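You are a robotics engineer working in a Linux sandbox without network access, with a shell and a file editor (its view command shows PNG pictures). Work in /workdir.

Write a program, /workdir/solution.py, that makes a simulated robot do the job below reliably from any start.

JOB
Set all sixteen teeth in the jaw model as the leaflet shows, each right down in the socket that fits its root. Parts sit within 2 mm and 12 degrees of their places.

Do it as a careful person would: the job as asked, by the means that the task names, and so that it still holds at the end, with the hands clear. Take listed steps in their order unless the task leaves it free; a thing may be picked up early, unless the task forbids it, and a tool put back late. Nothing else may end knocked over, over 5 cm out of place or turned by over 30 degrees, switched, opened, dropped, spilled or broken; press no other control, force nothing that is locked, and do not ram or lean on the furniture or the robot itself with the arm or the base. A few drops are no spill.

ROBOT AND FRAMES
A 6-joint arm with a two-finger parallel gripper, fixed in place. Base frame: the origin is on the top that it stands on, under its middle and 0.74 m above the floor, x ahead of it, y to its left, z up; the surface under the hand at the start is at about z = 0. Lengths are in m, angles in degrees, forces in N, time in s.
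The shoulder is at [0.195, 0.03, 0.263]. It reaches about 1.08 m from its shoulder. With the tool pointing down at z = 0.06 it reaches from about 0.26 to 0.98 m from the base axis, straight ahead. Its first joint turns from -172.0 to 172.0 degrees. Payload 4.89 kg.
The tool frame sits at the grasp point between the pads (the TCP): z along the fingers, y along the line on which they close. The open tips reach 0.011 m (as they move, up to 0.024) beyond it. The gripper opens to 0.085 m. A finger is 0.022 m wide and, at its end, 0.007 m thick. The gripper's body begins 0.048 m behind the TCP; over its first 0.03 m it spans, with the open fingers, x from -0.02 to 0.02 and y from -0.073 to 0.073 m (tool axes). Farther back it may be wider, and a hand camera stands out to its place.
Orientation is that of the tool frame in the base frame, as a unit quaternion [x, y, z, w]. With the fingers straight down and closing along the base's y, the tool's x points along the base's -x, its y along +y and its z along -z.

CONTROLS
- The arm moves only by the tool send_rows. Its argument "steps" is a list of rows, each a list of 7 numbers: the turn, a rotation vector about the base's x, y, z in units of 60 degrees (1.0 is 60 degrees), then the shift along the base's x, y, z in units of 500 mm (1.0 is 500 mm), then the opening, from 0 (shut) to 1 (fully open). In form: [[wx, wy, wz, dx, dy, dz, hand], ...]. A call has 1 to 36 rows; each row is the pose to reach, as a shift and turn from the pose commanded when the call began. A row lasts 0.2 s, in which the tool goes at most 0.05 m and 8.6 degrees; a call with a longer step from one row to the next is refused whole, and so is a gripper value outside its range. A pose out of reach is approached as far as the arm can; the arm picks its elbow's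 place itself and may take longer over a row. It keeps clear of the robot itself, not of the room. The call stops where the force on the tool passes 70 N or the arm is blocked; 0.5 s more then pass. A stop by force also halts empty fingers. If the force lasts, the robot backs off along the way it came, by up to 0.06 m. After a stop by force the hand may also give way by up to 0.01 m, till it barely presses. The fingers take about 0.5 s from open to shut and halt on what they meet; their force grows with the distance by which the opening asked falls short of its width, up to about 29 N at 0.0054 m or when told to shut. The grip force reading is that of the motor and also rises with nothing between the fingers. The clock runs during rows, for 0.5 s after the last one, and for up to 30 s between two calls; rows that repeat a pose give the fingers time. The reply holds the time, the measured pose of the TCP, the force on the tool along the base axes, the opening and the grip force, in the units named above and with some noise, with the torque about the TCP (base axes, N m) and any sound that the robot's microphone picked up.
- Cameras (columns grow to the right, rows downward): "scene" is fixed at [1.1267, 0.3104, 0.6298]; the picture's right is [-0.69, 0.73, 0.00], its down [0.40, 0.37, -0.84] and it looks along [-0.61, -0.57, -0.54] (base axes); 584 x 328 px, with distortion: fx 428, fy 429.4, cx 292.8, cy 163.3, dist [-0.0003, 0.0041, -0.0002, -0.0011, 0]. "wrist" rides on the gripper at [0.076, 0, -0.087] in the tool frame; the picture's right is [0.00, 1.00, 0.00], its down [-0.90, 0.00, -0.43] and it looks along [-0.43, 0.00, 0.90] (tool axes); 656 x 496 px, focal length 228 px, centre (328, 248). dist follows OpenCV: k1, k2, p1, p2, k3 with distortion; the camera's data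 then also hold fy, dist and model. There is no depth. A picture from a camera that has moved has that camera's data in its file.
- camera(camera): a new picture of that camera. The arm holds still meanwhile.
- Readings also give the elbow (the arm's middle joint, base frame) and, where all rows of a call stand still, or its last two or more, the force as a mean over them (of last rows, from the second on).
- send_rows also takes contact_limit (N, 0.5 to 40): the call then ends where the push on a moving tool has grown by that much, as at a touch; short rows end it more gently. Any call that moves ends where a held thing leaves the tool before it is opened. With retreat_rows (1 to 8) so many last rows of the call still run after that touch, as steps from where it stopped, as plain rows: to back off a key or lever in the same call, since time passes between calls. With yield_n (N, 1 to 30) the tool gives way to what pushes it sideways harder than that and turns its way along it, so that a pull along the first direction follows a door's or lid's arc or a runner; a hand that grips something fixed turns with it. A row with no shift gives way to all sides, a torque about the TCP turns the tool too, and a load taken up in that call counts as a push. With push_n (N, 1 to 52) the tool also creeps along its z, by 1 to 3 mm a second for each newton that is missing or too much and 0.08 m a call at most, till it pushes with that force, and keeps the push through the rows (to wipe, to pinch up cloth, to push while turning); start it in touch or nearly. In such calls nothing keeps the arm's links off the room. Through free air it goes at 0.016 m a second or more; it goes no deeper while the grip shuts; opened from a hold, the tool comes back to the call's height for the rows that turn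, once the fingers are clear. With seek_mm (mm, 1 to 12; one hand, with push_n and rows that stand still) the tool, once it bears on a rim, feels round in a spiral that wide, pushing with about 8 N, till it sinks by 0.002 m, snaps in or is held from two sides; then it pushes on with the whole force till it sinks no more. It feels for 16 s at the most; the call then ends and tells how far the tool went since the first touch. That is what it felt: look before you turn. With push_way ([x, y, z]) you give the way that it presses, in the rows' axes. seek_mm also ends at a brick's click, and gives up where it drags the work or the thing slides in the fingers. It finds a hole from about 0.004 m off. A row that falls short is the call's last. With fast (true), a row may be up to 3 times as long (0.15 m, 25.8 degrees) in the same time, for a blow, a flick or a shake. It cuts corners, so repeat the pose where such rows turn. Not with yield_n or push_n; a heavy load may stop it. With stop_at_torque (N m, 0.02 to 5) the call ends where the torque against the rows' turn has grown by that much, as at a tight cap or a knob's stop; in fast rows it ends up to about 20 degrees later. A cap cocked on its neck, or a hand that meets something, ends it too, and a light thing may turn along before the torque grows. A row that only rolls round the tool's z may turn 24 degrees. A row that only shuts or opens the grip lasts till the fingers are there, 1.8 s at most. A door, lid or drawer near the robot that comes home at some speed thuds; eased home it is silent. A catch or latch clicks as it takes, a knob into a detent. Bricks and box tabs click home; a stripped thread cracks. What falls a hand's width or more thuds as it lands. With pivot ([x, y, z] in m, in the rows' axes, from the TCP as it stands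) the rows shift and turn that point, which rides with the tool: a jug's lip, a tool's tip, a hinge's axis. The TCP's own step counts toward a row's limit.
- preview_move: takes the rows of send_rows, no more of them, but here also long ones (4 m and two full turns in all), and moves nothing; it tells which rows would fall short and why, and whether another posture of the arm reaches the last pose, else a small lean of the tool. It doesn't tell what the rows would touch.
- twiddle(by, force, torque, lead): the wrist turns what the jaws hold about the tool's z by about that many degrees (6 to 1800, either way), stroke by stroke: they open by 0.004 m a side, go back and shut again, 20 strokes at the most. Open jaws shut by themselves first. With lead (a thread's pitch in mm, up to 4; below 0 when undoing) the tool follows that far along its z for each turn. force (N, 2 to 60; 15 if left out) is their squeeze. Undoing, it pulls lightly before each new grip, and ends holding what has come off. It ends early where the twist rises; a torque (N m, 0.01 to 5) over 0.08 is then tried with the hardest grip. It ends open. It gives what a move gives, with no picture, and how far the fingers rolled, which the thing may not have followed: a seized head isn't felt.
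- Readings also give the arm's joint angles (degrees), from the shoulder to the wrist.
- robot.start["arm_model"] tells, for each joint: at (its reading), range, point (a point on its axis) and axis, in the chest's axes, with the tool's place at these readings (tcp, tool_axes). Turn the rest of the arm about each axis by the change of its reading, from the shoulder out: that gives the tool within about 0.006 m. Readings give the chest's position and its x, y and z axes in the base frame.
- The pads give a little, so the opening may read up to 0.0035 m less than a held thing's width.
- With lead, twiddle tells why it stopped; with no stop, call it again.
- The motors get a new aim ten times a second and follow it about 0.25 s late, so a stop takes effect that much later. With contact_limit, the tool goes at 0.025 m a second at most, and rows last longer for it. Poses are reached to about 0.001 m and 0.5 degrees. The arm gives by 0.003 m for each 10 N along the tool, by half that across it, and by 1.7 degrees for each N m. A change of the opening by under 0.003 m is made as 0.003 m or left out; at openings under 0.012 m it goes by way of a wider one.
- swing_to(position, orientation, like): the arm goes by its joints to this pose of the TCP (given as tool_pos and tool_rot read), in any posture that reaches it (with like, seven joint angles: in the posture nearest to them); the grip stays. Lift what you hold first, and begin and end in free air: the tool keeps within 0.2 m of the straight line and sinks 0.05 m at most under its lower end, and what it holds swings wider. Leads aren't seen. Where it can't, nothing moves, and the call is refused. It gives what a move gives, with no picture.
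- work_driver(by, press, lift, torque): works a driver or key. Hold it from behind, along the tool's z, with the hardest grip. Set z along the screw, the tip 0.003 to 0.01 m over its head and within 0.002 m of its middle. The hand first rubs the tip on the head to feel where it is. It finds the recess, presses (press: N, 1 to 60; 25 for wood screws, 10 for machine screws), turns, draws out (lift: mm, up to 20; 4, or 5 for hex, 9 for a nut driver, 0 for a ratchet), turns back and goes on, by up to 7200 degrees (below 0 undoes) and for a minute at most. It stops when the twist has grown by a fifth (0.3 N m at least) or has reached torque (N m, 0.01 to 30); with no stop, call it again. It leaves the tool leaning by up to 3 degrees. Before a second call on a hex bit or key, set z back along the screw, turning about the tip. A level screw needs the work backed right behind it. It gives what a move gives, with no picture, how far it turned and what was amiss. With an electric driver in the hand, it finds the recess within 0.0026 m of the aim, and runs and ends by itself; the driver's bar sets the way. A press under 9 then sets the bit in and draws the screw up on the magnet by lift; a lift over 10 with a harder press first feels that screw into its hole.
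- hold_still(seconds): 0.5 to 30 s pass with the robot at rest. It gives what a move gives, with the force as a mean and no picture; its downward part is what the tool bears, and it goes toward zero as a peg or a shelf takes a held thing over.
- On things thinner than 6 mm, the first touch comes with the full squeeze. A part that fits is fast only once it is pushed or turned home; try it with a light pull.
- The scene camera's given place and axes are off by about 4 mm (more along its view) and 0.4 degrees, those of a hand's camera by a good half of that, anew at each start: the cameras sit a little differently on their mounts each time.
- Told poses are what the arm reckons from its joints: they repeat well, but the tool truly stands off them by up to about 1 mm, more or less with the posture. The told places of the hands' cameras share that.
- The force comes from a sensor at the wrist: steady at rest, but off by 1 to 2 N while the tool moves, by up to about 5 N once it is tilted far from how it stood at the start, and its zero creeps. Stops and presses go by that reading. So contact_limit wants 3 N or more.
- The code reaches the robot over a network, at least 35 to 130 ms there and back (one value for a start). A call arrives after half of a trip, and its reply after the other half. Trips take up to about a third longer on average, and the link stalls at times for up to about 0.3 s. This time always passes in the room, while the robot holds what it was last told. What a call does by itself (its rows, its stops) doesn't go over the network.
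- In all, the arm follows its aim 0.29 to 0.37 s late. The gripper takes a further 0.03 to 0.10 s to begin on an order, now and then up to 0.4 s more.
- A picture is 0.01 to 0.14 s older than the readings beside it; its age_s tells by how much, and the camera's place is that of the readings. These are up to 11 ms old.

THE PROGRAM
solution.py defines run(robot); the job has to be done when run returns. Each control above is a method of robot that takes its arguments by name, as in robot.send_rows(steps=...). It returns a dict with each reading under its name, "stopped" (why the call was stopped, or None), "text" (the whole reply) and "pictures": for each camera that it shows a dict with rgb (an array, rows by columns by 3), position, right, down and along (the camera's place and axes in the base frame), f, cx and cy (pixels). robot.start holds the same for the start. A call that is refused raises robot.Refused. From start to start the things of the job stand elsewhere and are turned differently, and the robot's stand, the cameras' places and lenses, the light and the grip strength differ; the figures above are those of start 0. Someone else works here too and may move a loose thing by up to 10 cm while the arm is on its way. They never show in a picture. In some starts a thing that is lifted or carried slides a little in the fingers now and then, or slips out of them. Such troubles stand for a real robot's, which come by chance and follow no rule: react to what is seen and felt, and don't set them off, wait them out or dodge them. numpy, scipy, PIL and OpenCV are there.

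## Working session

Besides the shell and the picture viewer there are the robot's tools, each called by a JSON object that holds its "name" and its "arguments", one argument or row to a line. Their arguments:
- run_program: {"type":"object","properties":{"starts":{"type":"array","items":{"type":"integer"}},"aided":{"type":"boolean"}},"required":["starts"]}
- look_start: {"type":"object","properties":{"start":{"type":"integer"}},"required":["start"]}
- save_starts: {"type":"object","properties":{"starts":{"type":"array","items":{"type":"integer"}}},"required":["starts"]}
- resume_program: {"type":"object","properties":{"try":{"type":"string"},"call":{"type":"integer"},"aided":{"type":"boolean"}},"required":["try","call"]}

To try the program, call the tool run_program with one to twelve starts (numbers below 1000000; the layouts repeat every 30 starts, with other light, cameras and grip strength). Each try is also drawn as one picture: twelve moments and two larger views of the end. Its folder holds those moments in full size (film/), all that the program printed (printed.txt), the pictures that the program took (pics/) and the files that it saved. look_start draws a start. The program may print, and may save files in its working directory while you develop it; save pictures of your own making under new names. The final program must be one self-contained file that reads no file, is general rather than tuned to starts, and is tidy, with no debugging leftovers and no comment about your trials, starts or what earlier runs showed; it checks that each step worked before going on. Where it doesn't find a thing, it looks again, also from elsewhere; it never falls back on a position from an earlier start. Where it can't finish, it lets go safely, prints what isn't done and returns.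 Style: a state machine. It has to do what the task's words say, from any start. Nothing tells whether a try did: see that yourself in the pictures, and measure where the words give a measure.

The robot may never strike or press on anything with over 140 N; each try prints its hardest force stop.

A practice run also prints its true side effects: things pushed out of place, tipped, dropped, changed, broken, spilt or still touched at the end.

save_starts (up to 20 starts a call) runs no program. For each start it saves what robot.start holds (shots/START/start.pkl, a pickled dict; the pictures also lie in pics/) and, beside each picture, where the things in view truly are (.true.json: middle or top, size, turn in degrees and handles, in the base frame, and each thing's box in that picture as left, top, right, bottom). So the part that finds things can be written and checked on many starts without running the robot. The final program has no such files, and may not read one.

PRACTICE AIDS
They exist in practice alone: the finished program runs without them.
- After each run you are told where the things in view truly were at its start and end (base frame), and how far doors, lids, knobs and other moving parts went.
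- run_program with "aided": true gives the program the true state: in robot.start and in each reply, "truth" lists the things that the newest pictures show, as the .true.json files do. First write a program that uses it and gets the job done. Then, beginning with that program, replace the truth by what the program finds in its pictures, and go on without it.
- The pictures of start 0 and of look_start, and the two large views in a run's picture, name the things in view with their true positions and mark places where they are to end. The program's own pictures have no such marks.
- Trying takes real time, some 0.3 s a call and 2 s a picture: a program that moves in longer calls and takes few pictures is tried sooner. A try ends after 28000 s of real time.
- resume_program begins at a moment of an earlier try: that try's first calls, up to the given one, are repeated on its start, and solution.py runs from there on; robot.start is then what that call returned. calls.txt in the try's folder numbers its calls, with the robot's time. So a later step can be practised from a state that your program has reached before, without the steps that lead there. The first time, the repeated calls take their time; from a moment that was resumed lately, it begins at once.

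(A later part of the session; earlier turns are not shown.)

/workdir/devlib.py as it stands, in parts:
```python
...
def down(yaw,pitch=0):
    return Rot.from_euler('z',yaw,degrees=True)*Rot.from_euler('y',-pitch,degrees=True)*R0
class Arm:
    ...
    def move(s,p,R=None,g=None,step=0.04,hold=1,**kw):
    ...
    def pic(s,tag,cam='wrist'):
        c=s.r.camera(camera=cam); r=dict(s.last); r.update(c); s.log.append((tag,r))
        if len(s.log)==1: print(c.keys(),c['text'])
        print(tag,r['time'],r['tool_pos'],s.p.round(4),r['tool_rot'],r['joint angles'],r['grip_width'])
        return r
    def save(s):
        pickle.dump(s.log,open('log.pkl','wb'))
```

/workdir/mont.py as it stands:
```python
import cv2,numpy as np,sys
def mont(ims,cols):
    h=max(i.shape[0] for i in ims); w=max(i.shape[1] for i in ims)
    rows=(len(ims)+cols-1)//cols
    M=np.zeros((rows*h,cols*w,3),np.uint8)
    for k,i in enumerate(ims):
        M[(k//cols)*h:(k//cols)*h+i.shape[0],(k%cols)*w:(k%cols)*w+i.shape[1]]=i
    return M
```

View /workdir/v/a.png

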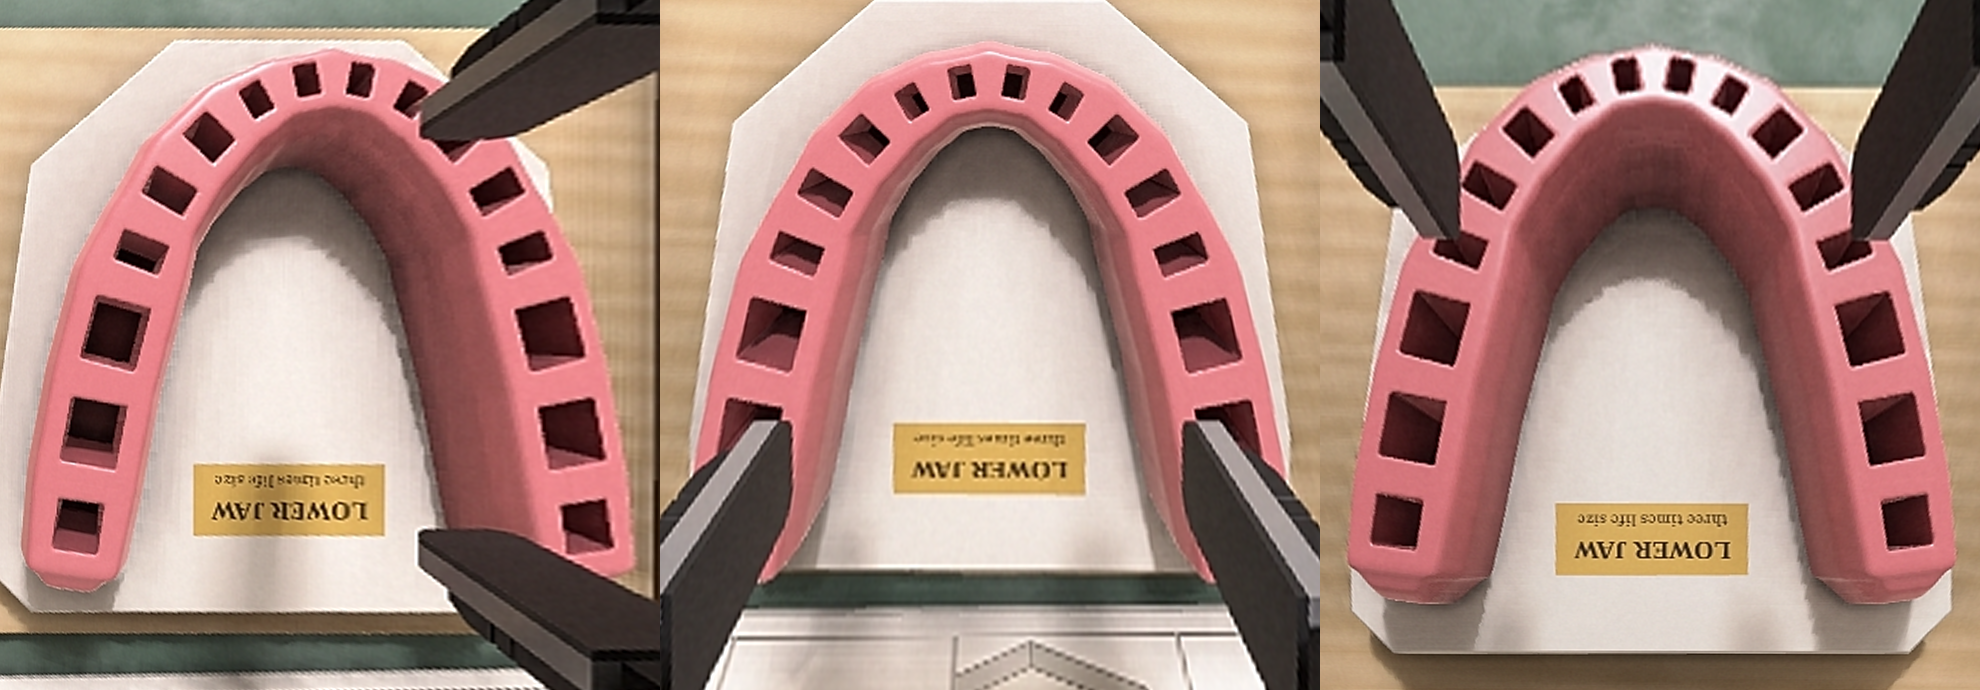

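```bash
cd /workdir; cat > fitjaw.py <<'E'
import numpy as np, cv2, pickle, sys
from scipy.optimize import least_squares
from scipy.spatial.transform import Rotation as Rot
from scipy.ndimage import map_coordinates, gaussian_filter1d
from mont import mont
# half model: x, y, angle, along, across
M0=np.array([[9.1,83,8,7.5,11],[25.5,76.7,27,7.5,11],[41.8,64.3,45,11,13.5],[54.7,46.7,59,10,15.5],[64,26,70,10,15.5],[73.2,-.7,77,21,19],[80,-34,82,21,19],[84.7,-65.3,85,16,15]])
def pts(M,J):
    P=[];N=[]
    for sg in (1,-1):
        for x,y,a,l,w in M:
            a=np.radians(a)*sg; t=np.array([np.cos(a),-np.sin(a)]); n=np.array([np.sin(a),np.cos(a)]); c=np.array([sg*x,y])
            for d,e,h,k in ((t,n,l,w),(-t,n,l,w),(n,t,w,l),(-n,t,w,l)):
                for s in (-.3,-.15,0,.15,.3):
                    P.append(c+d*h/2+e*k*s);N.append(e)
                    N[-1]=np.r_[e,d]
    P=np.array(P)/1000;N=np.array(N)
    c,s=np.cos(J[3]),np.sin(J[3]);R=np.array([[c,-s],[s,c]])
    z=np.zeros((len(P),1))
    return np.c_[P@R.T,z]+J[:3],np.c_[N[:,:2]@R.T,z],np.c_[N[:,2:]@R.T,z]
def proj(p,X,m):
    R=np.array([p['right'],p['down'],p['along']])
    d=(X-p['position'])@R.T
    d=Rot.from_rotvec(m[3:]).inv().apply(d-m[:3])
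    return d[:,:2]/d[:,2:]*p['f']+[p['cx'],p['cy']]
def measure(p,M,J,m,rng):
    X,E,D=pts(M,J); uv=proj(p,X,m); e=proj(p,X+E*1e-3,m)-uv; d=proj(p,X+D*1e-3,m)-uv
    n=np.c_[-e[:,1],e[:,0]];n/=np.linalg.norm(n,axis=1)[:,None]; n*=np.sign((n*d).sum(1))[:,None]
    s=np.arange(-rng-2,rng+2.01,.25)
    g=uv[:,None]+n[:,None]*s[None,:,None]
    im=p['rgb'].astype('f')
    r=map_coordinates(im[...,0],[g[...,1],g[...,0]],order=1); gg=map_coordinates(im[...,1],[g[...,1],g[...,0]],order=1)
    dr=gaussian_filter1d(r,2,axis=1,order=1)[:,8:-8]*4
    k=dr.argmax(1); i=np.arange(len(k))
    out_r=r[i,np.minimum(k+16,len(s)-1)];out_g=gg[i,np.minimum(k+16,len(s)-1)]
    in_r=r[i,k];in_g=gg[i,k]
    ok=(dr[i,k]>8)&(k>0)&(k<dr.shape[1]-1)&(out_r>150)&(out_r>out_g*1.25)&(in_r>in_g*1.3)
    return uv+n*s[8:-8][k][:,None],n,ok
if __name__=='__main__':
    P=[]
    for f in sys.argv[1:]:
        L=pickle.load(open(f,'rb')); P+=[r['pictures']['wrist'] for t,r in L if t.startswith('jaw')]
    x=np.r_[M0.ravel(),.617,-.3,.065,0,np.zeros(6)]
    x0=x.copy()
    for it,rng in enumerate((4,4,3,2,2,1.5)):
        un=lambda x:(x[:40].reshape(8,5),x[40:44],x[44:])
        ms=[measure(p,*un(x),rng) for p in P]
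        def res(x):
            M,J,m=un(x);X=pts(M,J)[0]
            r=[((proj(p,X,m)-q)*n).sum(1)[ok] for p,(q,n,ok) in zip(P,ms)]
            return np.concatenate(r+[(x[:40]-x0[:40])/(.3 if it<2 else 30),[(J[2]-.065)/1e-5,(J[1]+.3)/1e-2,(M[0,1]-83)*10],m[:3]/.005,m[3:]/.01])
        s=least_squares(res,x,loss='cauchy',f_scale=.5,x_scale='jac');x=s.x
        print(len(s.fun),np.median(abs(s.fun)))
    np.set_printoptions(suppress=True,precision=4)
    M,J,m=un(x);print(M.round(2),J,m*1000)
    for p,(q,n,ok) in zip(P,ms):
        r=((proj(p,pts(M,J)[0],m)-q)*n).sum(1)[ok];print(ok.sum(),np.median(r),np.median(abs(r)))
E
python3 fitjaw.py runs/005_start0/log.pkl
```

```text
1148 0.1799186801016964
1148 0.21204532197240222
1147 0.15963790925174715
1146 0.21080993925950003
1145 0.22258859112343865
1147 0.21888027387329795
[[  9.15  83.    10.74   8.03  10.97]
 [ 26.07  76.39  30.58   8.04  10.99]
 [ 41.88  63.77  46.04  11.19  14.2 ]
 [ 55.2   45.61  60.4   10.51  16.61]
 [ 64.79  24.95  69.15  10.5   16.54]
 [ 73.42  -2.32  75.37  21.95  19.38]
 [ 80.86 -36.06  79.28  21.82  19.33]
 [ 85.97 -67.59  81.9   17.13  15.7 ]] [ 0.617  -0.2981  0.065  -0.0013] [ 0.9031 -1.4636 -2.3167 -2.5739 -1.934  -0.6422]
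315 0.008747348292935173 0.030523063577238056
302 -0.004069613183719801 0.22550814549597112
260 -0.0023146270022523707 0.2162918316528326
221 -0.015388032829917552 0.23449463002279916
```

```bash
cd /workdir; cat devlib.py > solution.py; cat >> solution.py <<'E'
H=np.array([[9.15,83,10.74],[26.07,76.39,30.58],[41.88,63.77,46.04],[55.2,45.61,60.4],[64.79,24.95,69.15],[73.42,-2.32,75.37],[80.86,-36.06,79.28],[85.97,-67.59,81.9]])
K=['incisor','incisor','canine','premolar','premolar','molar','molar','wisdom']
def run(robot):
    a=Arm(robot)
    T=robot.start['truth']
    T=[t for t in T if 'tooth' in t['name'] and 'board' not in t['name']]
    T=list({tuple(t['centre']):t for t in T}.values())
    a.move([a.p[0],a.p[1],0.36])
    a.move([0.617,-0.25,0.36])
    def near(r,p):
        t=min((t for t in r['truth'] if t['name'].endswith('tooth')),key=lambda t:np.linalg.norm(np.array(t['centre'][:2])-p[:2]))
        return (t['name'],t['centre'],t['yaw'],t['tilt'],t['foot_top_z'])
    def sh(tag):
        r=a.last; print('  ',tag,((np.array(r['tool_pos'])-a.p)*1000).round(1),round(a.p[2],4),r['wrist_force'],r['moment'],r['grip_width'],r['grip_force'])
    for i in (7,6,5,4,3,2,1,0):
        for sg in (-1,1):
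            c=[t for t in T if t['name'].startswith(K[i])]
            t=max(c,key=lambda t:sg*t['centre'][0]); T=[u for u in T if u is not t]
            x,y=t['centre'][:2]; w=t['size'][1]
            print(K[i],sg,x,y)
            a.move([x,y,0.17],down(0),g=(w+0.016)/0.085)
            a.move([x,y,0.11]); a.pic('pre')
            a.move([x,y,0.072],step=.015); sh('down')
            a.move(a.p,g=0,hold=3); sh('shut')
            a.move([x,y,0.12],step=.01,hold=3); sh('up'); r=a.pic('held'); print(near(r,a.p))
            a.move([x,y,0.17])
            s=np.array([.617+sg*H[i,0]/1000,-.2981+H[i,1]/1000])
            a.move([*s,0.17],down(-sg*H[i,2]))
            a.move([*s,0.135],hold=3); sh('over');r=a.pic('over'); print(s,-sg*H[i,2],near(r,a.p))
            f0=np.array(a.last['wrist_force'])
            for z in (0.104,0.098,0.095,0.093,0.092,0.091,0.090):
                a.move([*s,z],step=.008,hold=2); sh('in')
                if np.linalg.norm(np.array(a.last['wrist_force'])-f0)>6: break
            r=a.pic('in'); print(near(r,a.p))
            a.move(a.p,g=(a.last['grip_width']+.006)/.085,hold=3); sh('open')
            a.move([*s,0.135],step=.01); r=a.pic('out'); print(near(r,a.p))
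            a.move([*s,0.17])
    a.move([.617,-.3,.15],down(0)); a.pic('end')
    a.move([.617,-.3,.25],down(0))
    a.save()
E
```

```text
(no output)
```

{"name": "run_program", "arguments": {
  "starts": [0],
  "aided": true
}}

```text
start 0: the program ran to its end; ended at 498 s after 362 calls; force stops 1, the hardest at 70 N; side effects: none; picture: runs/007_start0/film.png
truly, at the start (base frame, m): molar tooth middle [0.9, -0.201, 0.041], turned -180.0 degrees; incisor tooth middle [0.824, -0.201, 0.044], turned -180.0 degrees; premolar tooth middle [0.9, -0.267, 0.042], turned -180.0 degrees; wisdom tooth middle [0.824, -0.267, 0.043], turned -180.0 degrees; canine tooth middle [0.9, -0.333, 0.045], turned -180.0 degrees; molar tooth middle [0.824, -0.333, 0.041], turned -180.0 degrees; incisor tooth middle [0.9, -0.399, 0.044], turned -180.0 degrees; premolar tooth middle [0.824, -0.399, 0.042], turned -180.0 degrees; premolar tooth middle [0.41, -0.201, 0.042], turned -180.0 degrees; molar tooth middle [0.334, -0.201, 0.041], turned -180.0 degrees; wisdom tooth middle [0.41, -0.267, 0.043], turned -180.0 degrees; incisor tooth middle [0.334, -0.267, 0.044], turned -180.0 degrees; incisor tooth middle [0.41, -0.333, 0.044], turned -180.0 degrees; canine tooth middle [0.334, -0.333, 0.045], turned -180.0 degrees; molar tooth middle [0.41, -0.399, 0.041], turned -180.0 degrees; premolar tooth middle [0.334, -0.399, 0.042], turned -180.0 degrees
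truly, at the end (base frame, m): molar tooth middle [0.702, -0.337, 0.061], turned 100.0 degrees; incisor tooth middle [0.74, -0.196, 0.015], turned 133.0 degrees; premolar tooth middle [0.686, -0.276, 0.062], turned 110.0 degrees; wisdom tooth middle [0.706, -0.369, 0.063], turned 98.0 degrees; canine tooth middle [0.664, -0.238, 0.065], turned 133.0 degrees; molar tooth middle [0.694, -0.304, 0.061], turned 104.0 degrees; incisor tooth middle [0.9, -0.398, 0.044], turned 178.0 degrees; premolar tooth middle [0.677, -0.255, 0.062], turned 119.0 degrees; premolar tooth middle [0.567, -0.254, 0.062], turned -120.0 degrees; molar tooth middle [0.54, -0.336, 0.061], turned -101.0 degrees; wisdom tooth middle [0.535, -0.367, 0.063], turned -99.0 degrees; incisor tooth middle [0.596, -0.224, 0.064], turned -150.0 degrees; incisor tooth middle [0.411, -0.331, 0.044], turned 180.0 degrees; canine tooth middle [0.58, -0.236, 0.065], turned -134.0 degrees; molar tooth middle [0.548, -0.302, 0.061], turned -105.0 degrees; premolar tooth middle [0.557, -0.275, 0.062], turned -111.0 degrees
[0.0, 0.0, 1.0]]
stops so far: 1, the hardest at 70 N
stopped in row 5: the force on the tool passed its limit at 70 N (the readings are from after the stop); the commanded pose is now the measured one
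   in [0. 0. 0.] 0.1101 [-0.1, 0.6, 0.7] [-0.06, -0.02, 0.01] 0.0 23.5
   in [-0.4  1.9 12.9] 0.098 [-11.9, 11.6, 32.8] [-0.17, 0.26, -0.15] 0.0 23.8
in 467.3 [0.6074, -0.2132, 0.1109] [ 0.6078 -0.2151  0.098 ] [-0.102, 0.995, -0.002, -0.002] [-34.3, 28.5, 0.0, 108.0, 136.3, 90.4, -46.0] 0.0
('incisor tooth', [0.597, -0.224, 0.065], -150.0, 9, [0.035, 0.095])
   open [-0.4  2.4 13.4] 0.098 [-0.5, 2.6, 1.9] [-0.08, -0.01, -0.03] 0.0061 0.0
out 471.8 [0.6083, -0.215, 0.1348] [ 0.6078 -0.2151  0.135 ] [-0.102, 0.995, 0.001, -0.001] [-34.6, 26.1, 0.0, 106.9, 132.9, 90.0, -46.2] 0.0061
('incisor tooth', [0.596, -0.224, 0.064], -150.0, 0, [0.035, 0.092])
incisor 1 0.824 -0.201
pre 476.6 [0.824, -0.2005, 0.1098] [ 0.824 -0.201  0.11 ] [-0.001, 1.0, -0.001, 0.0] [-24.5, 50.9, 0.0, 66.3, 117.3, 90.0, -24.6] 0.0326
   down [ 0.   0.3 -0.4] 0.072 [-0.2, 0.1, 0.2] [-0.03, -0.05, 0.0] 0.0326 0.1
   shut [ 0.   0.4 -0.3] 0.072 [-0.4, 0.2, 0.7] [-0.04, -0.07, 0.01] 0.0167 28.7
   up [-0.3  0.6 -0.2] 0.12 [-0.3, 0.1, -0.2] [-0.03, -0.06, 0.0] 0.0167 28.9
held 482.4 [0.8237, -0.2004, 0.1198] [ 0.824 -0.201  0.12 ] [-0.001, 1.0, -0.001, 0.0] [-24.5, 50.2, 0.0, 66.1, 116.3, 90.0, -24.6] 0.0167
('incisor tooth', [0.824, -0.2, 0.091], -180.0, 0, [0.063, 0.12])
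   over [0.2 0.7 0.1] 0.135 [-0.3, -0.1, 0.2] [0.01, -0.06, 0.02] 0.0167 28.8
over 487.4 [0.6264, -0.2144, 0.1351] [ 0.6262 -0.2151  0.135 ] [0.092, 0.996, 0.001, -0.002] [-33.5, 27.9, 0.0, 103.8, 131.6, 90.0, -23.0] 0.0167
[ 0.62615 -0.2151 ] -10.74 ('incisor tooth', [0.627, -0.214, 0.107], 169.0, 0, [0.078, 0.135])
   in [ 3.5 -1.3 12.9] 0.104 [2.3, -0.1, 26.2] [-0.03, -0.1, -0.01] 0.0167 28.8
in 489.5 [0.6296, -0.2164, 0.1169] [ 0.6262 -0.2151  0.104 ] [0.092, 0.996, -0.002, 0.006] [-33.5, 29.9, 0.0, 104.5, 135.1, 89.9, -23.0] 0.0167
('incisor tooth', [0.63, -0.216, 0.093], 170.0, 7, [0.064, 0.123])
   open [ 3.3 -1.3 12.8] 0.104 [-0.2, -0.1, 0.2] [0.0, -0.04, 0.01] 0.0231 0.1
out 493.6 [0.626, -0.2146, 0.1351] [ 0.6262 -0.2151  0.135 ] [0.092, 0.996, 0.001, 0.002] [-33.6, 27.8, 0.0, 104.2, 132.1, 89.8, -23.1] 0.0231
('incisor tooth', [0.596, -0.224, 0.064], -150.0, 0, [0.035, 0.092])
end 496.5 [0.6167, -0.2995, 0.1503] [ 0.617 -0.3    0.15 ] [0.001, 1.0, 0.0, -0.003] [-40.4, 29.5, 0.0, 98.3, 127.6, 90.2, -40.3] 0.0231
```

```bash
cd /workdir; grep -v -E "^(pre|held|over|out|in) [0-9]" runs/007_start0/printed.txt | cut -c1-130 | awk '/^wisdom -1/,/^molar -1/' | head -40;  grep -v -E "^(pre|held|over|out|in) [0-9]" runs/007_start0/printed.txt | cut -c1-130 | awk '/^canine 1/,0' | head -60; grep -E "^\[|shut" runs/007_start0/printed.txt | cut -c1-130
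```

```text
wisdom -1 0.41 -0.267
dict_keys(['stopped', 'text', 'taken', 'truth', 'pictures']) taken
   down [-0.2 -0.1 -0.1] 0.072 [-0.1, -0.5, 0.7] [0.06, -0.01, 0.0] 0.0432 0.0
   shut [-0.2 -0.1  0.1] 0.072 [0.0, -0.1, 1.0] [-0.01, -0.01, -0.01] 0.0269 28.8
   up [-0.5  0.3  0.3] 0.12 [-0.5, 0.2, -0.4] [-0.04, -0.08, -0.02] 0.0269 28.5
('wisdom tooth', [0.41, -0.267, 0.091], -180.0, 0, [0.069, 0.112])
   over [-0.5 -0.1 -0.2] 0.135 [-0.4, 0.2, 0.3] [-0.02, -0.07, 0.02] 0.0269 28.5
[ 0.53103 -0.36569] 81.9 ('wisdom tooth', [0.531, -0.365, 0.105], -98.0, 0, [0.083, 0.127])
   in [-0.  -0.  -0.1] 0.104 [-0.2, 0.0, 0.4] [0.0, -0.05, -0.01] 0.0269 29.2
   in [-0.3 -0.2  0. ] 0.098 [-0.2, -0.1, 0.7] [0.02, -0.03, 0.0] 0.0269 28.2
   in [-0.3 -0.2  0.1] 0.095 [-0.4, 0.0, 0.4] [0.0, -0.07, -0.01] 0.0269 28.4
   in [-0.2 -0.  -0.1] 0.093 [0.0, 0.0, 0.5] [-0.02, -0.02, 0.0] 0.0269 28.7
   in [-0.2  0.1  0.1] 0.092 [-0.4, 0.1, 1.3] [-0.01, -0.05, 0.0] 0.0269 29.1
   in [-0.2  0.1  1.1] 0.091 [-0.8, 0.5, 3.2] [-0.01, -0.04, -0.01] 0.0269 28.9
   in [-0.1 -0.   2.1] 0.09 [-1.1, 1.1, 5.5] [-0.01, -0.02, 0.0] 0.0269 28.4
('wisdom tooth', [0.531, -0.366, 0.063], -98.0, 0, [0.041, 0.084])
   open [-0.1 -0.   2. ] 0.09 [-0.4, 0.0, 0.4] [0.0, -0.07, 0.0] 0.0323 0.1
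('wisdom tooth', [0.531, -0.365, 0.063], -98.0, 0, [0.041, 0.084])
wisdom 1 0.824 -0.267
   down [ 0.2  0.2 -0.2] 0.072 [0.0, -0.2, 1.0] [0.02, 0.0, 0.0] 0.0435 0.0
   shut [ 0.1  0.2 -0.1] 0.072 [-0.3, 0.0, 1.0] [-0.04, -0.03, -0.01] 0.0265 29.0
   up [0.1 0.2 0.3] 0.12 [-0.1, 0.1, -0.2] [-0.02, -0.02, -0.01] 0.0265 28.7
('wisdom tooth', [0.824, -0.267, 0.091], 180.0, 0, [0.069, 0.112])
   over [-0.3  0.1  0.2] 0.135 [0.1, 0.3, 0.1] [-0.03, 0.01, 0.0] 0.0265 28.4
[ 0.70297 -0.36569] -81.9 ('wisdom tooth', [0.703, -0.366, 0.106], 98.0, 0, [0.084, 0.127])
   in [-0.4 -0.  -0.3] 0.104 [0.0, 0.4, 0.7] [-0.06, 0.01, 0.0] 0.0265 29.0
   in [-0.2 -0.2 -0.1] 0.098 [-0.3, -0.2, 0.8] [0.02, -0.06, -0.01] 0.0265 28.7
   in [-0.2 -0.2 -0.1] 0.095 [-0.2, 0.3, 0.7] [-0.05, -0.06, -0.01] 0.0258 29.1
   in [-0.2 -0.1 -0.3] 0.093 [-0.1, 0.2, 0.6] [-0.02, -0.02, 0.0] 0.0258 28.7
   in [-0.2 -0.2 -0.1] 0.092 [0.2, 0.1, 0.5] [-0.02, 0.02, 0.0] 0.0258 28.5
   in [-0.1 -0.3 -0.3] 0.091 [-0.1, 0.0, 0.4] [0.0, -0.03, 0.0] 0.0258 28.8
   in [-0.1 -0.3  0.7] 0.09 [0.1, 0.1, 0.4] [-0.02, 0.01, -0.01] 0.0258 28.5
('wisdom tooth', [0.703, -0.366, 0.064], 98.0, 1, [0.042, 0.086])
   open [-0.3 -0.3 -0.4] 0.09 [-0.2, 0.0, 0.4] [-0.01, -0.02, 0.0] 0.0316 0.0
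('wisdom tooth', [0.703, -0.366, 0.063], 98.0, 0, [0.041, 0.084])
molar -1 0.334 -0.201
canine 1 0.9 -0.333
   down [-0.2  0.3  0. ] 0.072 [-0.2, 0.1, 0.6] [-0.03, -0.03, 0.02] 0.0384 0.0
   shut [-0.2  0.3  0.3] 0.072 [0.0, 0.1, 1.0] [-0.03, -0.03, 0.02] 0.0221 29.1
   up [-0.3  0.4 -0.1] 0.12 [0.0, 0.1, -0.2] [-0.03, -0.01, 0.0] 0.0221 29.0
('canine tooth', [0.9, -0.332, 0.092], -180.0, 0, [0.058, 0.125])
   over [0.3 0.2 0.2] 0.135 [0.0, 0.2, 0.3] [-0.04, 0.0, 0.0] 0.0221 28.3
[ 0.65888 -0.23433] -46.04 ('canine tooth', [0.659, -0.234, 0.107], 134.0, 0, [0.074, 0.141])
   in [-0.4  0.8  0.1] 0.104 [-0.1, 0.3, 0.4] [-0.05, -0.03, 0.0] 0.0221 28.9
   in [-0.2  0.5 -0.2] 0.098 [-0.3, -0.1, 0.9] [0.01, -0.06, 0.01] 0.0221 28.9
   in [-0.1  0.7 -0.2] 0.095 [-0.1, -0.3, 0.6] [0.05, -0.02, 0.0] 0.0221 28.7
   in [-0.3  0.4 -0.1] 0.093 [0.0, -0.5, 0.6] [0.06, -0.01, 0.01] 0.0221 29.0
   in [-0.2  0.4  0.4] 0.092 [0.1, -0.4, 2.3] [0.05, 0.02, 0.0] 0.0221 29.4
   in [-0.2  0.4  1.4] 0.091 [-0.2, -0.3, 3.5] [0.04, 0.04, -0.01] 0.0221 28.9
   in [-0.2  0.4  2.4] 0.09 [-1.0, -0.2, 6.1] [0.1, 0.05, 0.0] 0.0221 28.6
('canine tooth', [0.659, -0.234, 0.065], 134.0, 0, [0.031, 0.098])
   open [-0.2  0.4  2.4] 0.09 [0.1, -0.3, 0.5] [0.04, 0.0, 0.0] 0.0286 0.1
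('canine tooth', [0.659, -0.234, 0.065], 134.0, 0, [0.031, 0.098])
incisor -1 0.334 -0.267
   down [ 0.4  0.  -0.1] 0.072 [0.0, 0.0, 0.6] [0.0, -0.01, 0.01] 0.0333 0.1
   shut [0.4 0.  0. ] 0.072 [0.1, -0.2, 0.3] [0.02, 0.01, 0.01] 0.0167 28.9
   up [-0.2  0.5 -0.1] 0.12 [0.0, 0.1, -0.7] [-0.03, -0.03, -0.02] 0.0167 28.8
('incisor tooth', [0.334, -0.267, 0.092], -180.0, 0, [0.063, 0.12])
   over [-0.   0.2 -0.1] 0.135 [-0.2, 0.0, 0.3] [0.0, -0.03, 0.01] 0.0167 29.1
[ 0.59093 -0.22171] 30.58 ('incisor tooth', [0.591, -0.222, 0.106], -149.0, 0, [0.078, 0.135])
   in [0.1 0.3 0.3] 0.104 [-0.3, -0.3, 0.6] [0.05, -0.04, 0.02] 0.0167 28.6
   in [0.1 0.1 0.1] 0.098 [0.2, -0.1, 0.5] [-0.01, -0.04, 0.01] 0.0167 28.9
   in [ 0.3  0.1 -0.1] 0.095 [0.0, 0.2, 0.2] [-0.02, -0.01, 0.01] 0.0167 28.9
   in [ 0.3  0.2 -0.1] 0.093 [0.1, 0.0, -0.1] [-0.01, 0.0, 0.02] 0.0167 29.2
   in [0.3 0.2 0.1] 0.092 [0.0, 0.1, 0.3] [-0.03, 0.0, 0.02] 0.0167 28.6
   in [0.3 0.2 1.1] 0.091 [-0.3, 0.5, 2.7] [-0.04, 0.01, 0.02] 0.0167 28.9
   in [0.4 0.2 2.1] 0.09 [-1.0, 0.8, 5.4] [-0.02, 0.04, 0.01] 0.0167 29.2
('incisor tooth', [0.591, -0.222, 0.064], -149.0, 0, [0.035, 0.092])
   open [0.4 0.2 2. ] 0.09 [0.1, 0.0, 0.2] [0.0, 0.02, 0.01] 0.0224 0.1
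('incisor tooth', [0.591, -0.222, 0.064], -149.0, 0, [0.035, 0.092])
incisor 1 0.9 -0.399
   down [-14.4   8.2  -0.6] 0.072 [-0.1, 0.3, 0.8] [-0.05, -0.03, 0.01] 0.0337 0.0
   shut [-15.6   6.9  -0.1] 0.072 [-4.5, -2.7, 1.3] [0.02, 0.04, -0.03] 0.0 22.8
   up [-14.1   8.4  -0.4] 0.12 [-0.1, 0.1, -0.5] [-0.02, -0.02, -0.02] 0.0 23.7
('incisor tooth', [0.9, -0.398, 0.044], 178.0, 0, [0.015, 0.072])
   over [-14.1   7.7  -0.4] 0.135 [-0.4, 0.0, 0.1] [-0.02, -0.07, 0.0] 0.0 23.9
[ 0.64307 -0.22171] -30.58 ('canine tooth', [0.659, -0.233, 0.065], 134.0, 0, [0.031, 0.098])
   in [-13.9   7.7   0.1] 0.104 [-0.4, 0.2, 0.2] [-0.03, -0.07, 0.01] 0.0 23.2
   in [-14.1   7.8   0. ] 0.098 [0.2, -0.2, 0.3] [0.02, 0.02, 0.0] 0.0 22.8
   in [-14.3   8.   -0.4] 0.095 [-0.2, -0.1, -0.1] [0.0, -0.03, 0.01] 0.0 23.7
   in [-14.1   7.7  -0.3] 0.093 [-0.3, -0.2, 0.1] [0.02, -0.05, 0.0] 0.0 23.3
   in [-14.1   7.7  -0.4] 0.092 [0.0, 0.0, 0.4] [-0.01, -0.01, 0.0] 0.0 22.8
   in [-14.    7.6  -0.2] 0.091 [0.0, 0.1, 0.4] [-0.03, -0.02, 0.01] 0.0 23.1
   in [-14.    7.7  -0.2] 0.09 [-0.2, 0.1, 0.1] [-0.03, -0.04, 0.0] 0.0 23.2
('canine tooth', [0.659, -0.233, 0.065], 134.0, 0, [0.031, 0.098])
   open [-14.    7.7  -0.2] 0.09 [-0.1, -0.2, 0.1] [0.02, -0.04, 0.02] 0.0061 0.1
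('canine tooth', [0.659, -0.233, 0.065], 134.0, 0, [0.031, 0.098])
incisor -1 0.41 -0.333
   down [-14.    7.9   0.2] 0.072 [-0.1, 0.1, 0.4] [-0.03, -0.01, 0.0] 0.0326 0.1
   shut [-15.4   7.3   0.5] 0.072 [-4.6, -1.7, 1.9] [-0.05, 0.03, -0.04] 0.0 23.8
   up [-14.1   8.1  -0.4] 0.12 [0.0, -0.1, -0.5] [0.01, 0.0, 0.01] 0.0 23.4
('incisor tooth', [0.411, -0.331, 0.044], 180.0, 0, [0.015, 0.072])
   over [-14.1   7.9  -0.6] 0.135 [-0.3, -0.3, 0.1] [0.04, -0.05, 0.01] 0.0 23.3
[ 0.60785 -0.2151 ] 10.74 ('incisor tooth', [0.592, -0.22, 0.064], -149.0, 0, [0.035, 0.092])
STOP time: 465.4
tool_pos: [0.5937, -0.2072, 0.1101]
   shut [-0.2 -0.1  0.1] 0.072 [0.0, -0.1, 1.0] [-0.01, -0.01, -0.01] 0.0269 28.8
[ 0.53103 -0.36569] 81.9 ('wisdom tooth', [0.531, -0.365, 0.105], -98.0, 0, [0.083, 0.127])
   shut [ 0.1  0.2 -0.1] 0.072 [-0.3, 0.0, 1.0] [-0.04, -0.03, -0.01] 0.0265 29.0
[ 0.70297 -0.36569] -81.9 ('wisdom tooth', [0.703, -0.366, 0.106], 98.0, 0, [0.084, 0.127])
   shut [0.  0.6 0.6] 0.072 [-0.5, 0.7, 3.4] [-0.08, -0.08, 0.01] 0.0309 28.5
[ 0.53614 -0.33416] 79.28 ('molar tooth', [0.536, -0.334, 0.103], -101.0, 0, [0.077, 0.13])
   shut [-0.2  0.4  0.2] 0.072 [0.0, 0.1, 1.0] [-0.02, -0.01, 0.0] 0.0309 29.0
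[ 0.69786 -0.33416] -79.28 ('molar tooth', [0.698, -0.334, 0.103], 101.0, 0, [0.077, 0.13])
   shut [-0.1  0.1  0.1] 0.072 [-0.3, 0.2, 0.5] [-0.02, -0.06, 0.0] 0.0303 27.7
[ 0.54358 -0.30042] 75.37 ('molar tooth', [0.544, -0.3, 0.104], -104.0, 0, [0.077, 0.13])
   shut [-0.4 -0.2  0.4] 0.072 [0.1, -0.1, -0.3] [0.02, 0.01, -0.01] 0.0303 28.9
[ 0.69042 -0.30042] -75.37 ('molar tooth', [0.69, -0.301, 0.103], 104.0, 0, [0.077, 0.13])
   shut [-0.2 -0.6 -0.1] 0.072 [-0.8, -0.1, 0.4] [0.03, -0.12, 0.0] 0.0245 28.5
[ 0.55221 -0.27315] 69.15 ('premolar tooth', [0.552, -0.272, 0.106], -111.0, 2, [0.077, 0.134])
   shut [ 0.1  0.  -0.1] 0.072 [-0.6, -0.1, 0.6] [0.0, -0.08, 0.02] 0.0245 29.1
[ 0.68179 -0.27315] -69.15 ('premolar tooth', [0.682, -0.273, 0.105], 111.0, 0, [0.077, 0.133])
   shut [ 0.   0.3 -0.1] 0.072 [-0.4, -0.2, 0.5] [0.03, -0.07, 0.02] 0.0245 28.8
[ 0.5618  -0.25249] 60.4 ('premolar tooth', [0.562, -0.252, 0.105], -119.0, 0, [0.077, 0.133])
   shut [ 0.   0.1 -0.1] 0.072 [-0.2, 0.2, 0.4] [-0.05, -0.03, -0.02] 0.0245 29.0
[ 0.6722  -0.25249] -60.4 ('premolar tooth', [0.672, -0.252, 0.105], 120.0, 0, [0.077, 0.133])
   shut [-0.2  0.3  0.1] 0.072 [-0.2, 0.5, 1.0] [-0.06, -0.02, 0.01] 0.0221 28.6
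[ 0.57512 -0.23433] 46.04 ('canine tooth', [0.575, -0.234, 0.107], -134.0, 0, [0.074, 0.141])
   shut [-0.2  0.3  0.3] 0.072 [0.0, 0.1, 1.0] [-0.03, -0.03, 0.02] 0.0221 29.1
[ 0.65888 -0.23433] -46.04 ('canine tooth', [0.659, -0.234, 0.107], 134.0, 0, [0.074, 0.141])
   shut [0.4 0.  0. ] 0.072 [0.1, -0.2, 0.3] [0.02, 0.01, 0.01] 0.0167 28.9
[ 0.59093 -0.22171] 30.58 ('incisor tooth', [0.591, -0.222, 0.106], -149.0, 0, [0.078, 0.135])
   shut [-15.6   6.9  -0.1] 0.072 [-4.5, -2.7, 1.3] [0.02, 0.04, -0.03] 0.0 22.8
[ 0.64307 -0.22171] -30.58 ('canine tooth', [0.659, -0.233, 0.065], 134.0, 0, [0.031, 0.098])
   shut [-15.4   7.3   0.5] 0.072 [-4.6, -1.7, 1.9] [-0.05, 0.03, -0.04] 0.0 23.8
[ 0.60785 -0.2151 ] 10.74 ('incisor tooth', [0.592, -0.22, 0.064], -149.0, 0, [0.035, 0.092])
   shut [ 0.   0.4 -0.3] 0.072 [-0.4, 0.2, 0.7] [-0.04, -0.07, 0.01] 0.0167 28.7
[ 0.62615 -0.2151 ] -10.74 ('incisor tooth', [0.627, -0.214, 0.107], 169.0, 0, [0.078, 0.135])
```

View /workdir/runs/007_start0/film.png

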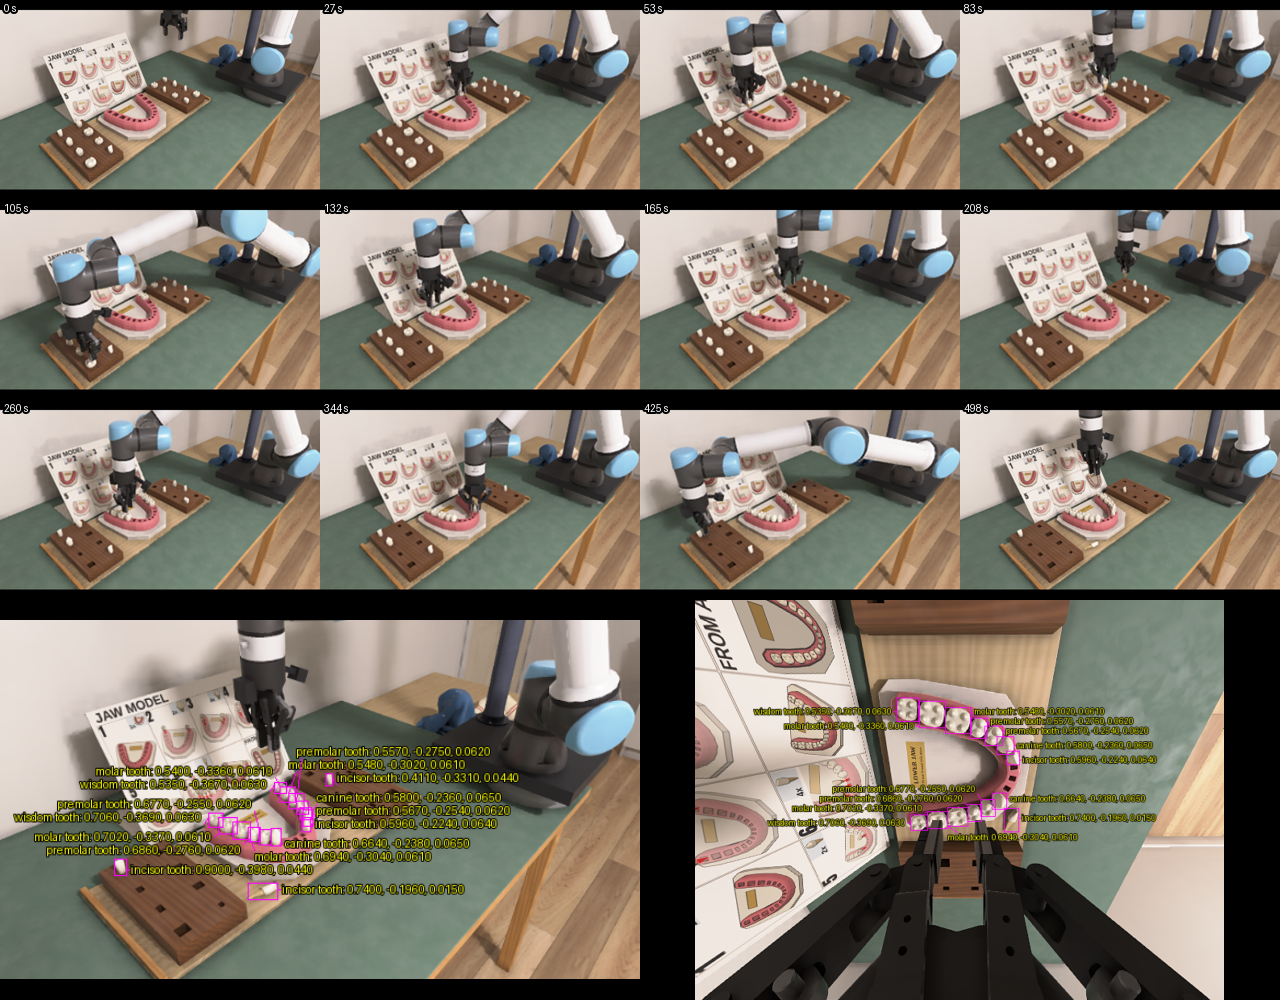

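```bash
cd /workdir
ls -l --time-style=full-iso runs/007_start0/ | cut -c30-; python3 -c "
from mont import *
import pickle
L=pickle.load(open('runs/007_start0/log.pkl','rb'))
ims=[r['pictures']['wrist']['rgb'][:400,100:556,::-1] for t,r in L]
print([t for t,r in L][:6],len(L))
cv2.imwrite('v/a.png',mont([ims[k*5+j] for k in (3,8,12) for j in (0,1,2,4)],4))
"
```

```text
7538 1970-01-01 00:00:00.000000000 +0000 calls.txt
4096 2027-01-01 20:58:42.313713880 +0000 film
3667 1970-01-01 00:00:00.000000000 +0000 film.png
0097 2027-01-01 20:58:29.313713258 +0000 log.pkl
4096 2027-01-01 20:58:28.309289414 +0000 pics
1160 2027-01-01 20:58:28.341713212 +0000 printed.txt
3923 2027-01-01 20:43:56.150793939 +0000 solution.py
['pre', 'held', 'over', 'in', 'out', 'pre'] 81
```

View /workdir/v/a.png

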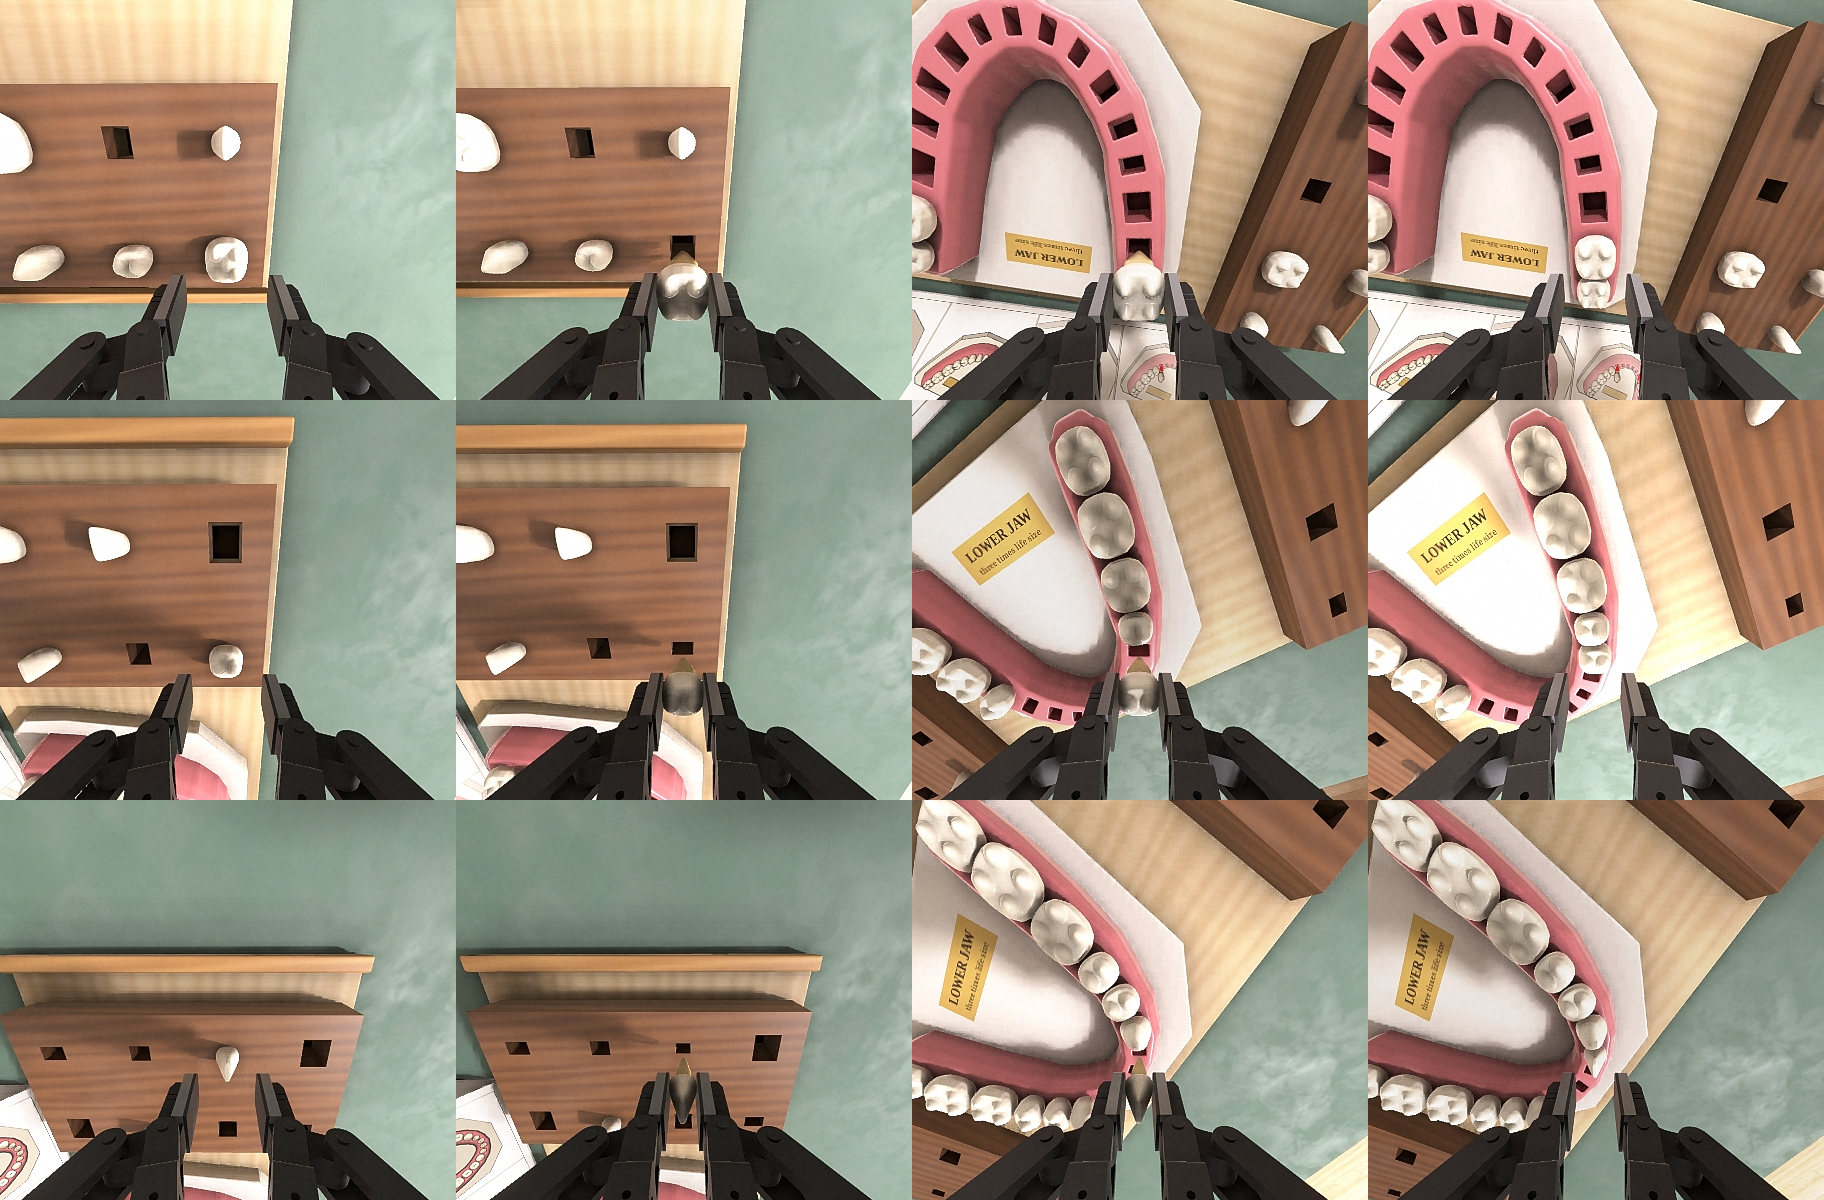

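```bash
cd /workdir; cat > dev2.py <<'E'
import numpy as np, pickle, cv2
from scipy.spatial.transform import Rotation as Rot
R0=Rot.from_quat([0,1,0,0])
def att(yaw,lean=0):
    return Rot.from_euler('ZY',[yaw,-lean],degrees=True)*R0
class Arm:
    def __init__(s,robot):
        s.r=robot; s.last=robot.start; s.g=1.0; s.log=[]; s.yaw=0; s.lean=0; s.calls=[]
    @property
    def p(s): return np.array(s.last['tool_pos'])
    def go(s,*ways,g=None,hold=1,**kw):
        if g is not None: s.g=min(1,g/.085)
        a=np.r_[s.p,s.yaw,s.lean]; P=[]
        for w in ways:
            b=np.array(w[:5],float); step=w[5] if len(w)>5 else .045
            n=int(max(1,np.ceil(np.linalg.norm(b[:3]-a[:3])/step),np.ceil(np.hypot(*(b[3:]-a[3:]))/7.5)))
            P+=[a+(b-a)*k/n for k in range(1,n+1)]; a=b
        P+=[a]*hold
        while P:
            Q,P=P[:36],P[36:]
            p0=s.p; R=Rot.from_quat(s.last['tool_rot'])
            rows=[[*((att(*q[3:])*R.inv()).as_rotvec(degrees=True)/60),*((q[:3]-p0)/.5),s.g] for q in Q]
            s.send(rows,**kw); s.yaw,s.lean=Q[-1][3:]
            if s.last['stopped']: break
        return s.last
    def send(s,rows,**kw):
        s.last=s.r.send_rows(steps=[[float(v) for v in r] for r in rows],**kw)
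        s.calls.append({k:v for k,v in s.last.items()})
        extra=[l for l in s.last['text'].split('\n') if l.split(':')[0] not in ('time','tool_pos','tool_rot','wrist_force','moment','grip_width','grip_force','joint angles','elbow','chest position','chest axes') and not l.startswith('joints allow')]
        if extra and not (s.last['stopped'] and 'contact_limit' in kw and len(extra)==1 and len(s.calls)>30): print('   X',s.last['time'],extra,s.last['stopped'])
    def grip(s,w,n=1):
        s.g=w/.085; s.send([[0]*6+[s.g]]*n)
    def pic(s,tag,cam='wrist'):
        c=s.r.camera(camera=cam); r=dict(s.last); r.update(c); s.log.append((tag,r)); return r
    def save(s):
        pickle.dump(s.log,open('log.pkl','wb')); pickle.dump(s.calls,open('calls.pkl','wb'))
E
cat dev2.py > solution.py; cat >> solution.py <<'E'
H=np.array([[9.15,83,10.74],[26.07,76.39,30.58],[41.88,63.77,46.04],[55.2,45.61,60.4],[64.79,24.95,69.15],[73.42,-2.32,75.37],[80.86,-36.06,79.28],[85.97,-67.59,81.9]])
K=['incisor','incisor','canine','premolar','premolar','molar','molar','wisdom']
def run(robot):
    a=Arm(robot)
    try: main(robot,a)
    finally: a.save()
def main(robot,a):
    T=[t for t in robot.start['truth'] if t['name'].endswith('tooth')]
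    T=list({tuple(t['centre']):t for t in T}.values())
    def near(r,p):
        t=min((t for t in r['truth'] if t['name'].endswith('tooth')),key=lambda t:np.linalg.norm(np.array(t['centre'])-p))
        return t
    def s(t): return f"{t['centre']} {t['yaw']} {t['tilt']}"
    a.go([*a.p[:2],.36,0,0],[.617,-.3,.36,0,0],[.617,-.3,.2,0,0],hold=2); a.pic('jawhigh')
    a.go([.617,-.28,.13,-90,0],hold=2); a.pic('jaw')
    a.go([.59,-.3,.13,-180,0],hold=2); a.pic('jaw')
    a.go([.617,-.37,.13,-90,20],hold=2); a.pic('jaw')
    a.go([.64,-.3,.13,0,0],hold=2); r=a.pic('jaw')
    a.go([.42,-.3,.15,0,0],hold=2); a.pic('rack')
    a.go([.87,-.3,.15,0,0],hold=2); a.pic('rack')
    for i in (7,6,5,4,3,2,1,0):
        for sg in (-1,1):
            c=[t for t in T if t['name'].startswith(K[i])]
            t=max(c,key=lambda t:sg*t['centre'][0]); T=[u for u in T if u is not t]
            x,y=t['centre'][:2]; w=t['size'][1]
            lean=12 if np.hypot(x-.06,y)>.875 else 0
            off=np.array([-.018*np.sin(np.radians(lean)),0,.018*np.cos(np.radians(lean))])
            G=np.array([x,y,.054+(.001 if lean else 0)])+off
            a.go([*a.p[:2],.15,a.yaw,a.lean],[*G[:2],.15,0,lean],[*G[:2],.115,0,lean],g=w+.016,hold=2); r=a.pic('pre')
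            u=near(r,t['centre'])
            if np.linalg.norm(np.array(u['centre'])-t['centre'])>.003: print('MOVED',s(t),s(u)); return
            a.go([*G,0,lean,.02]); a.grip(0); w0=a.last['grip_width']
            S=np.array([.617+sg*H[i,0]/1000,-.2981+H[i,1]/1000]); yaw=-sg*H[i,2]
            B=np.r_[S,G[2]-off[2]+.02]+Rot.from_euler('z',yaw,degrees=True).apply(off)
            a.go([*G[:2],.11,0,lean,.015],[*G[:2],.17,0,lean],[*B[:2],.17,yaw,lean],[*B[:2],B[2]+.043,yaw,lean,.02],hold=2)
            r=a.pic('over'); want=np.r_[S,t['centre'][2]+.063]; u=near(r,want)
            print(K[i][:3],sg,r['time'],w0,r['grip_width'],'err',((u['centre']-want)*1000).round(0),round((u['yaw']-yaw+90)%180-90),u['tilt'],end=' ')
            J=[j for j in r['truth'] if j['name']=='jaw model']
            if J and abs(J[0]['centre'][0]-.617)+abs(J[0]['centre'][1]+.298)>.002: print('JAW',s(J[0])); return
            if r['grip_width']<w0-.004:
                print('LOST'); a.go([.617,-.3,.25,0,0],g=.085); r=a.pic('lost'); a.pic('lost','scene'); print([s(u) for u in r['truth'] if u['tilt']>5]); continue
            a.go([*B[:2],B[2]+.036,yaw,lean],hold=0)
            a.go([*B[:2],B[2]-.012,yaw,lean,.005],contact_limit=4)
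            print('seat',((a.p-B)*1000).round(1),a.last['wrist_force'])
            a.grip(a.last['grip_width']+.006)
    a.go([*a.p[:2],.15,a.yaw,a.lean],[.64,-.3,.15,0,0],hold=2); a.pic('end')
    a.go([.617,-.28,.15,-90,0],hold=2); a.pic('end')
    a.go([.617,-.3,.25,-90,0])
E
```

```text
(no output)
```

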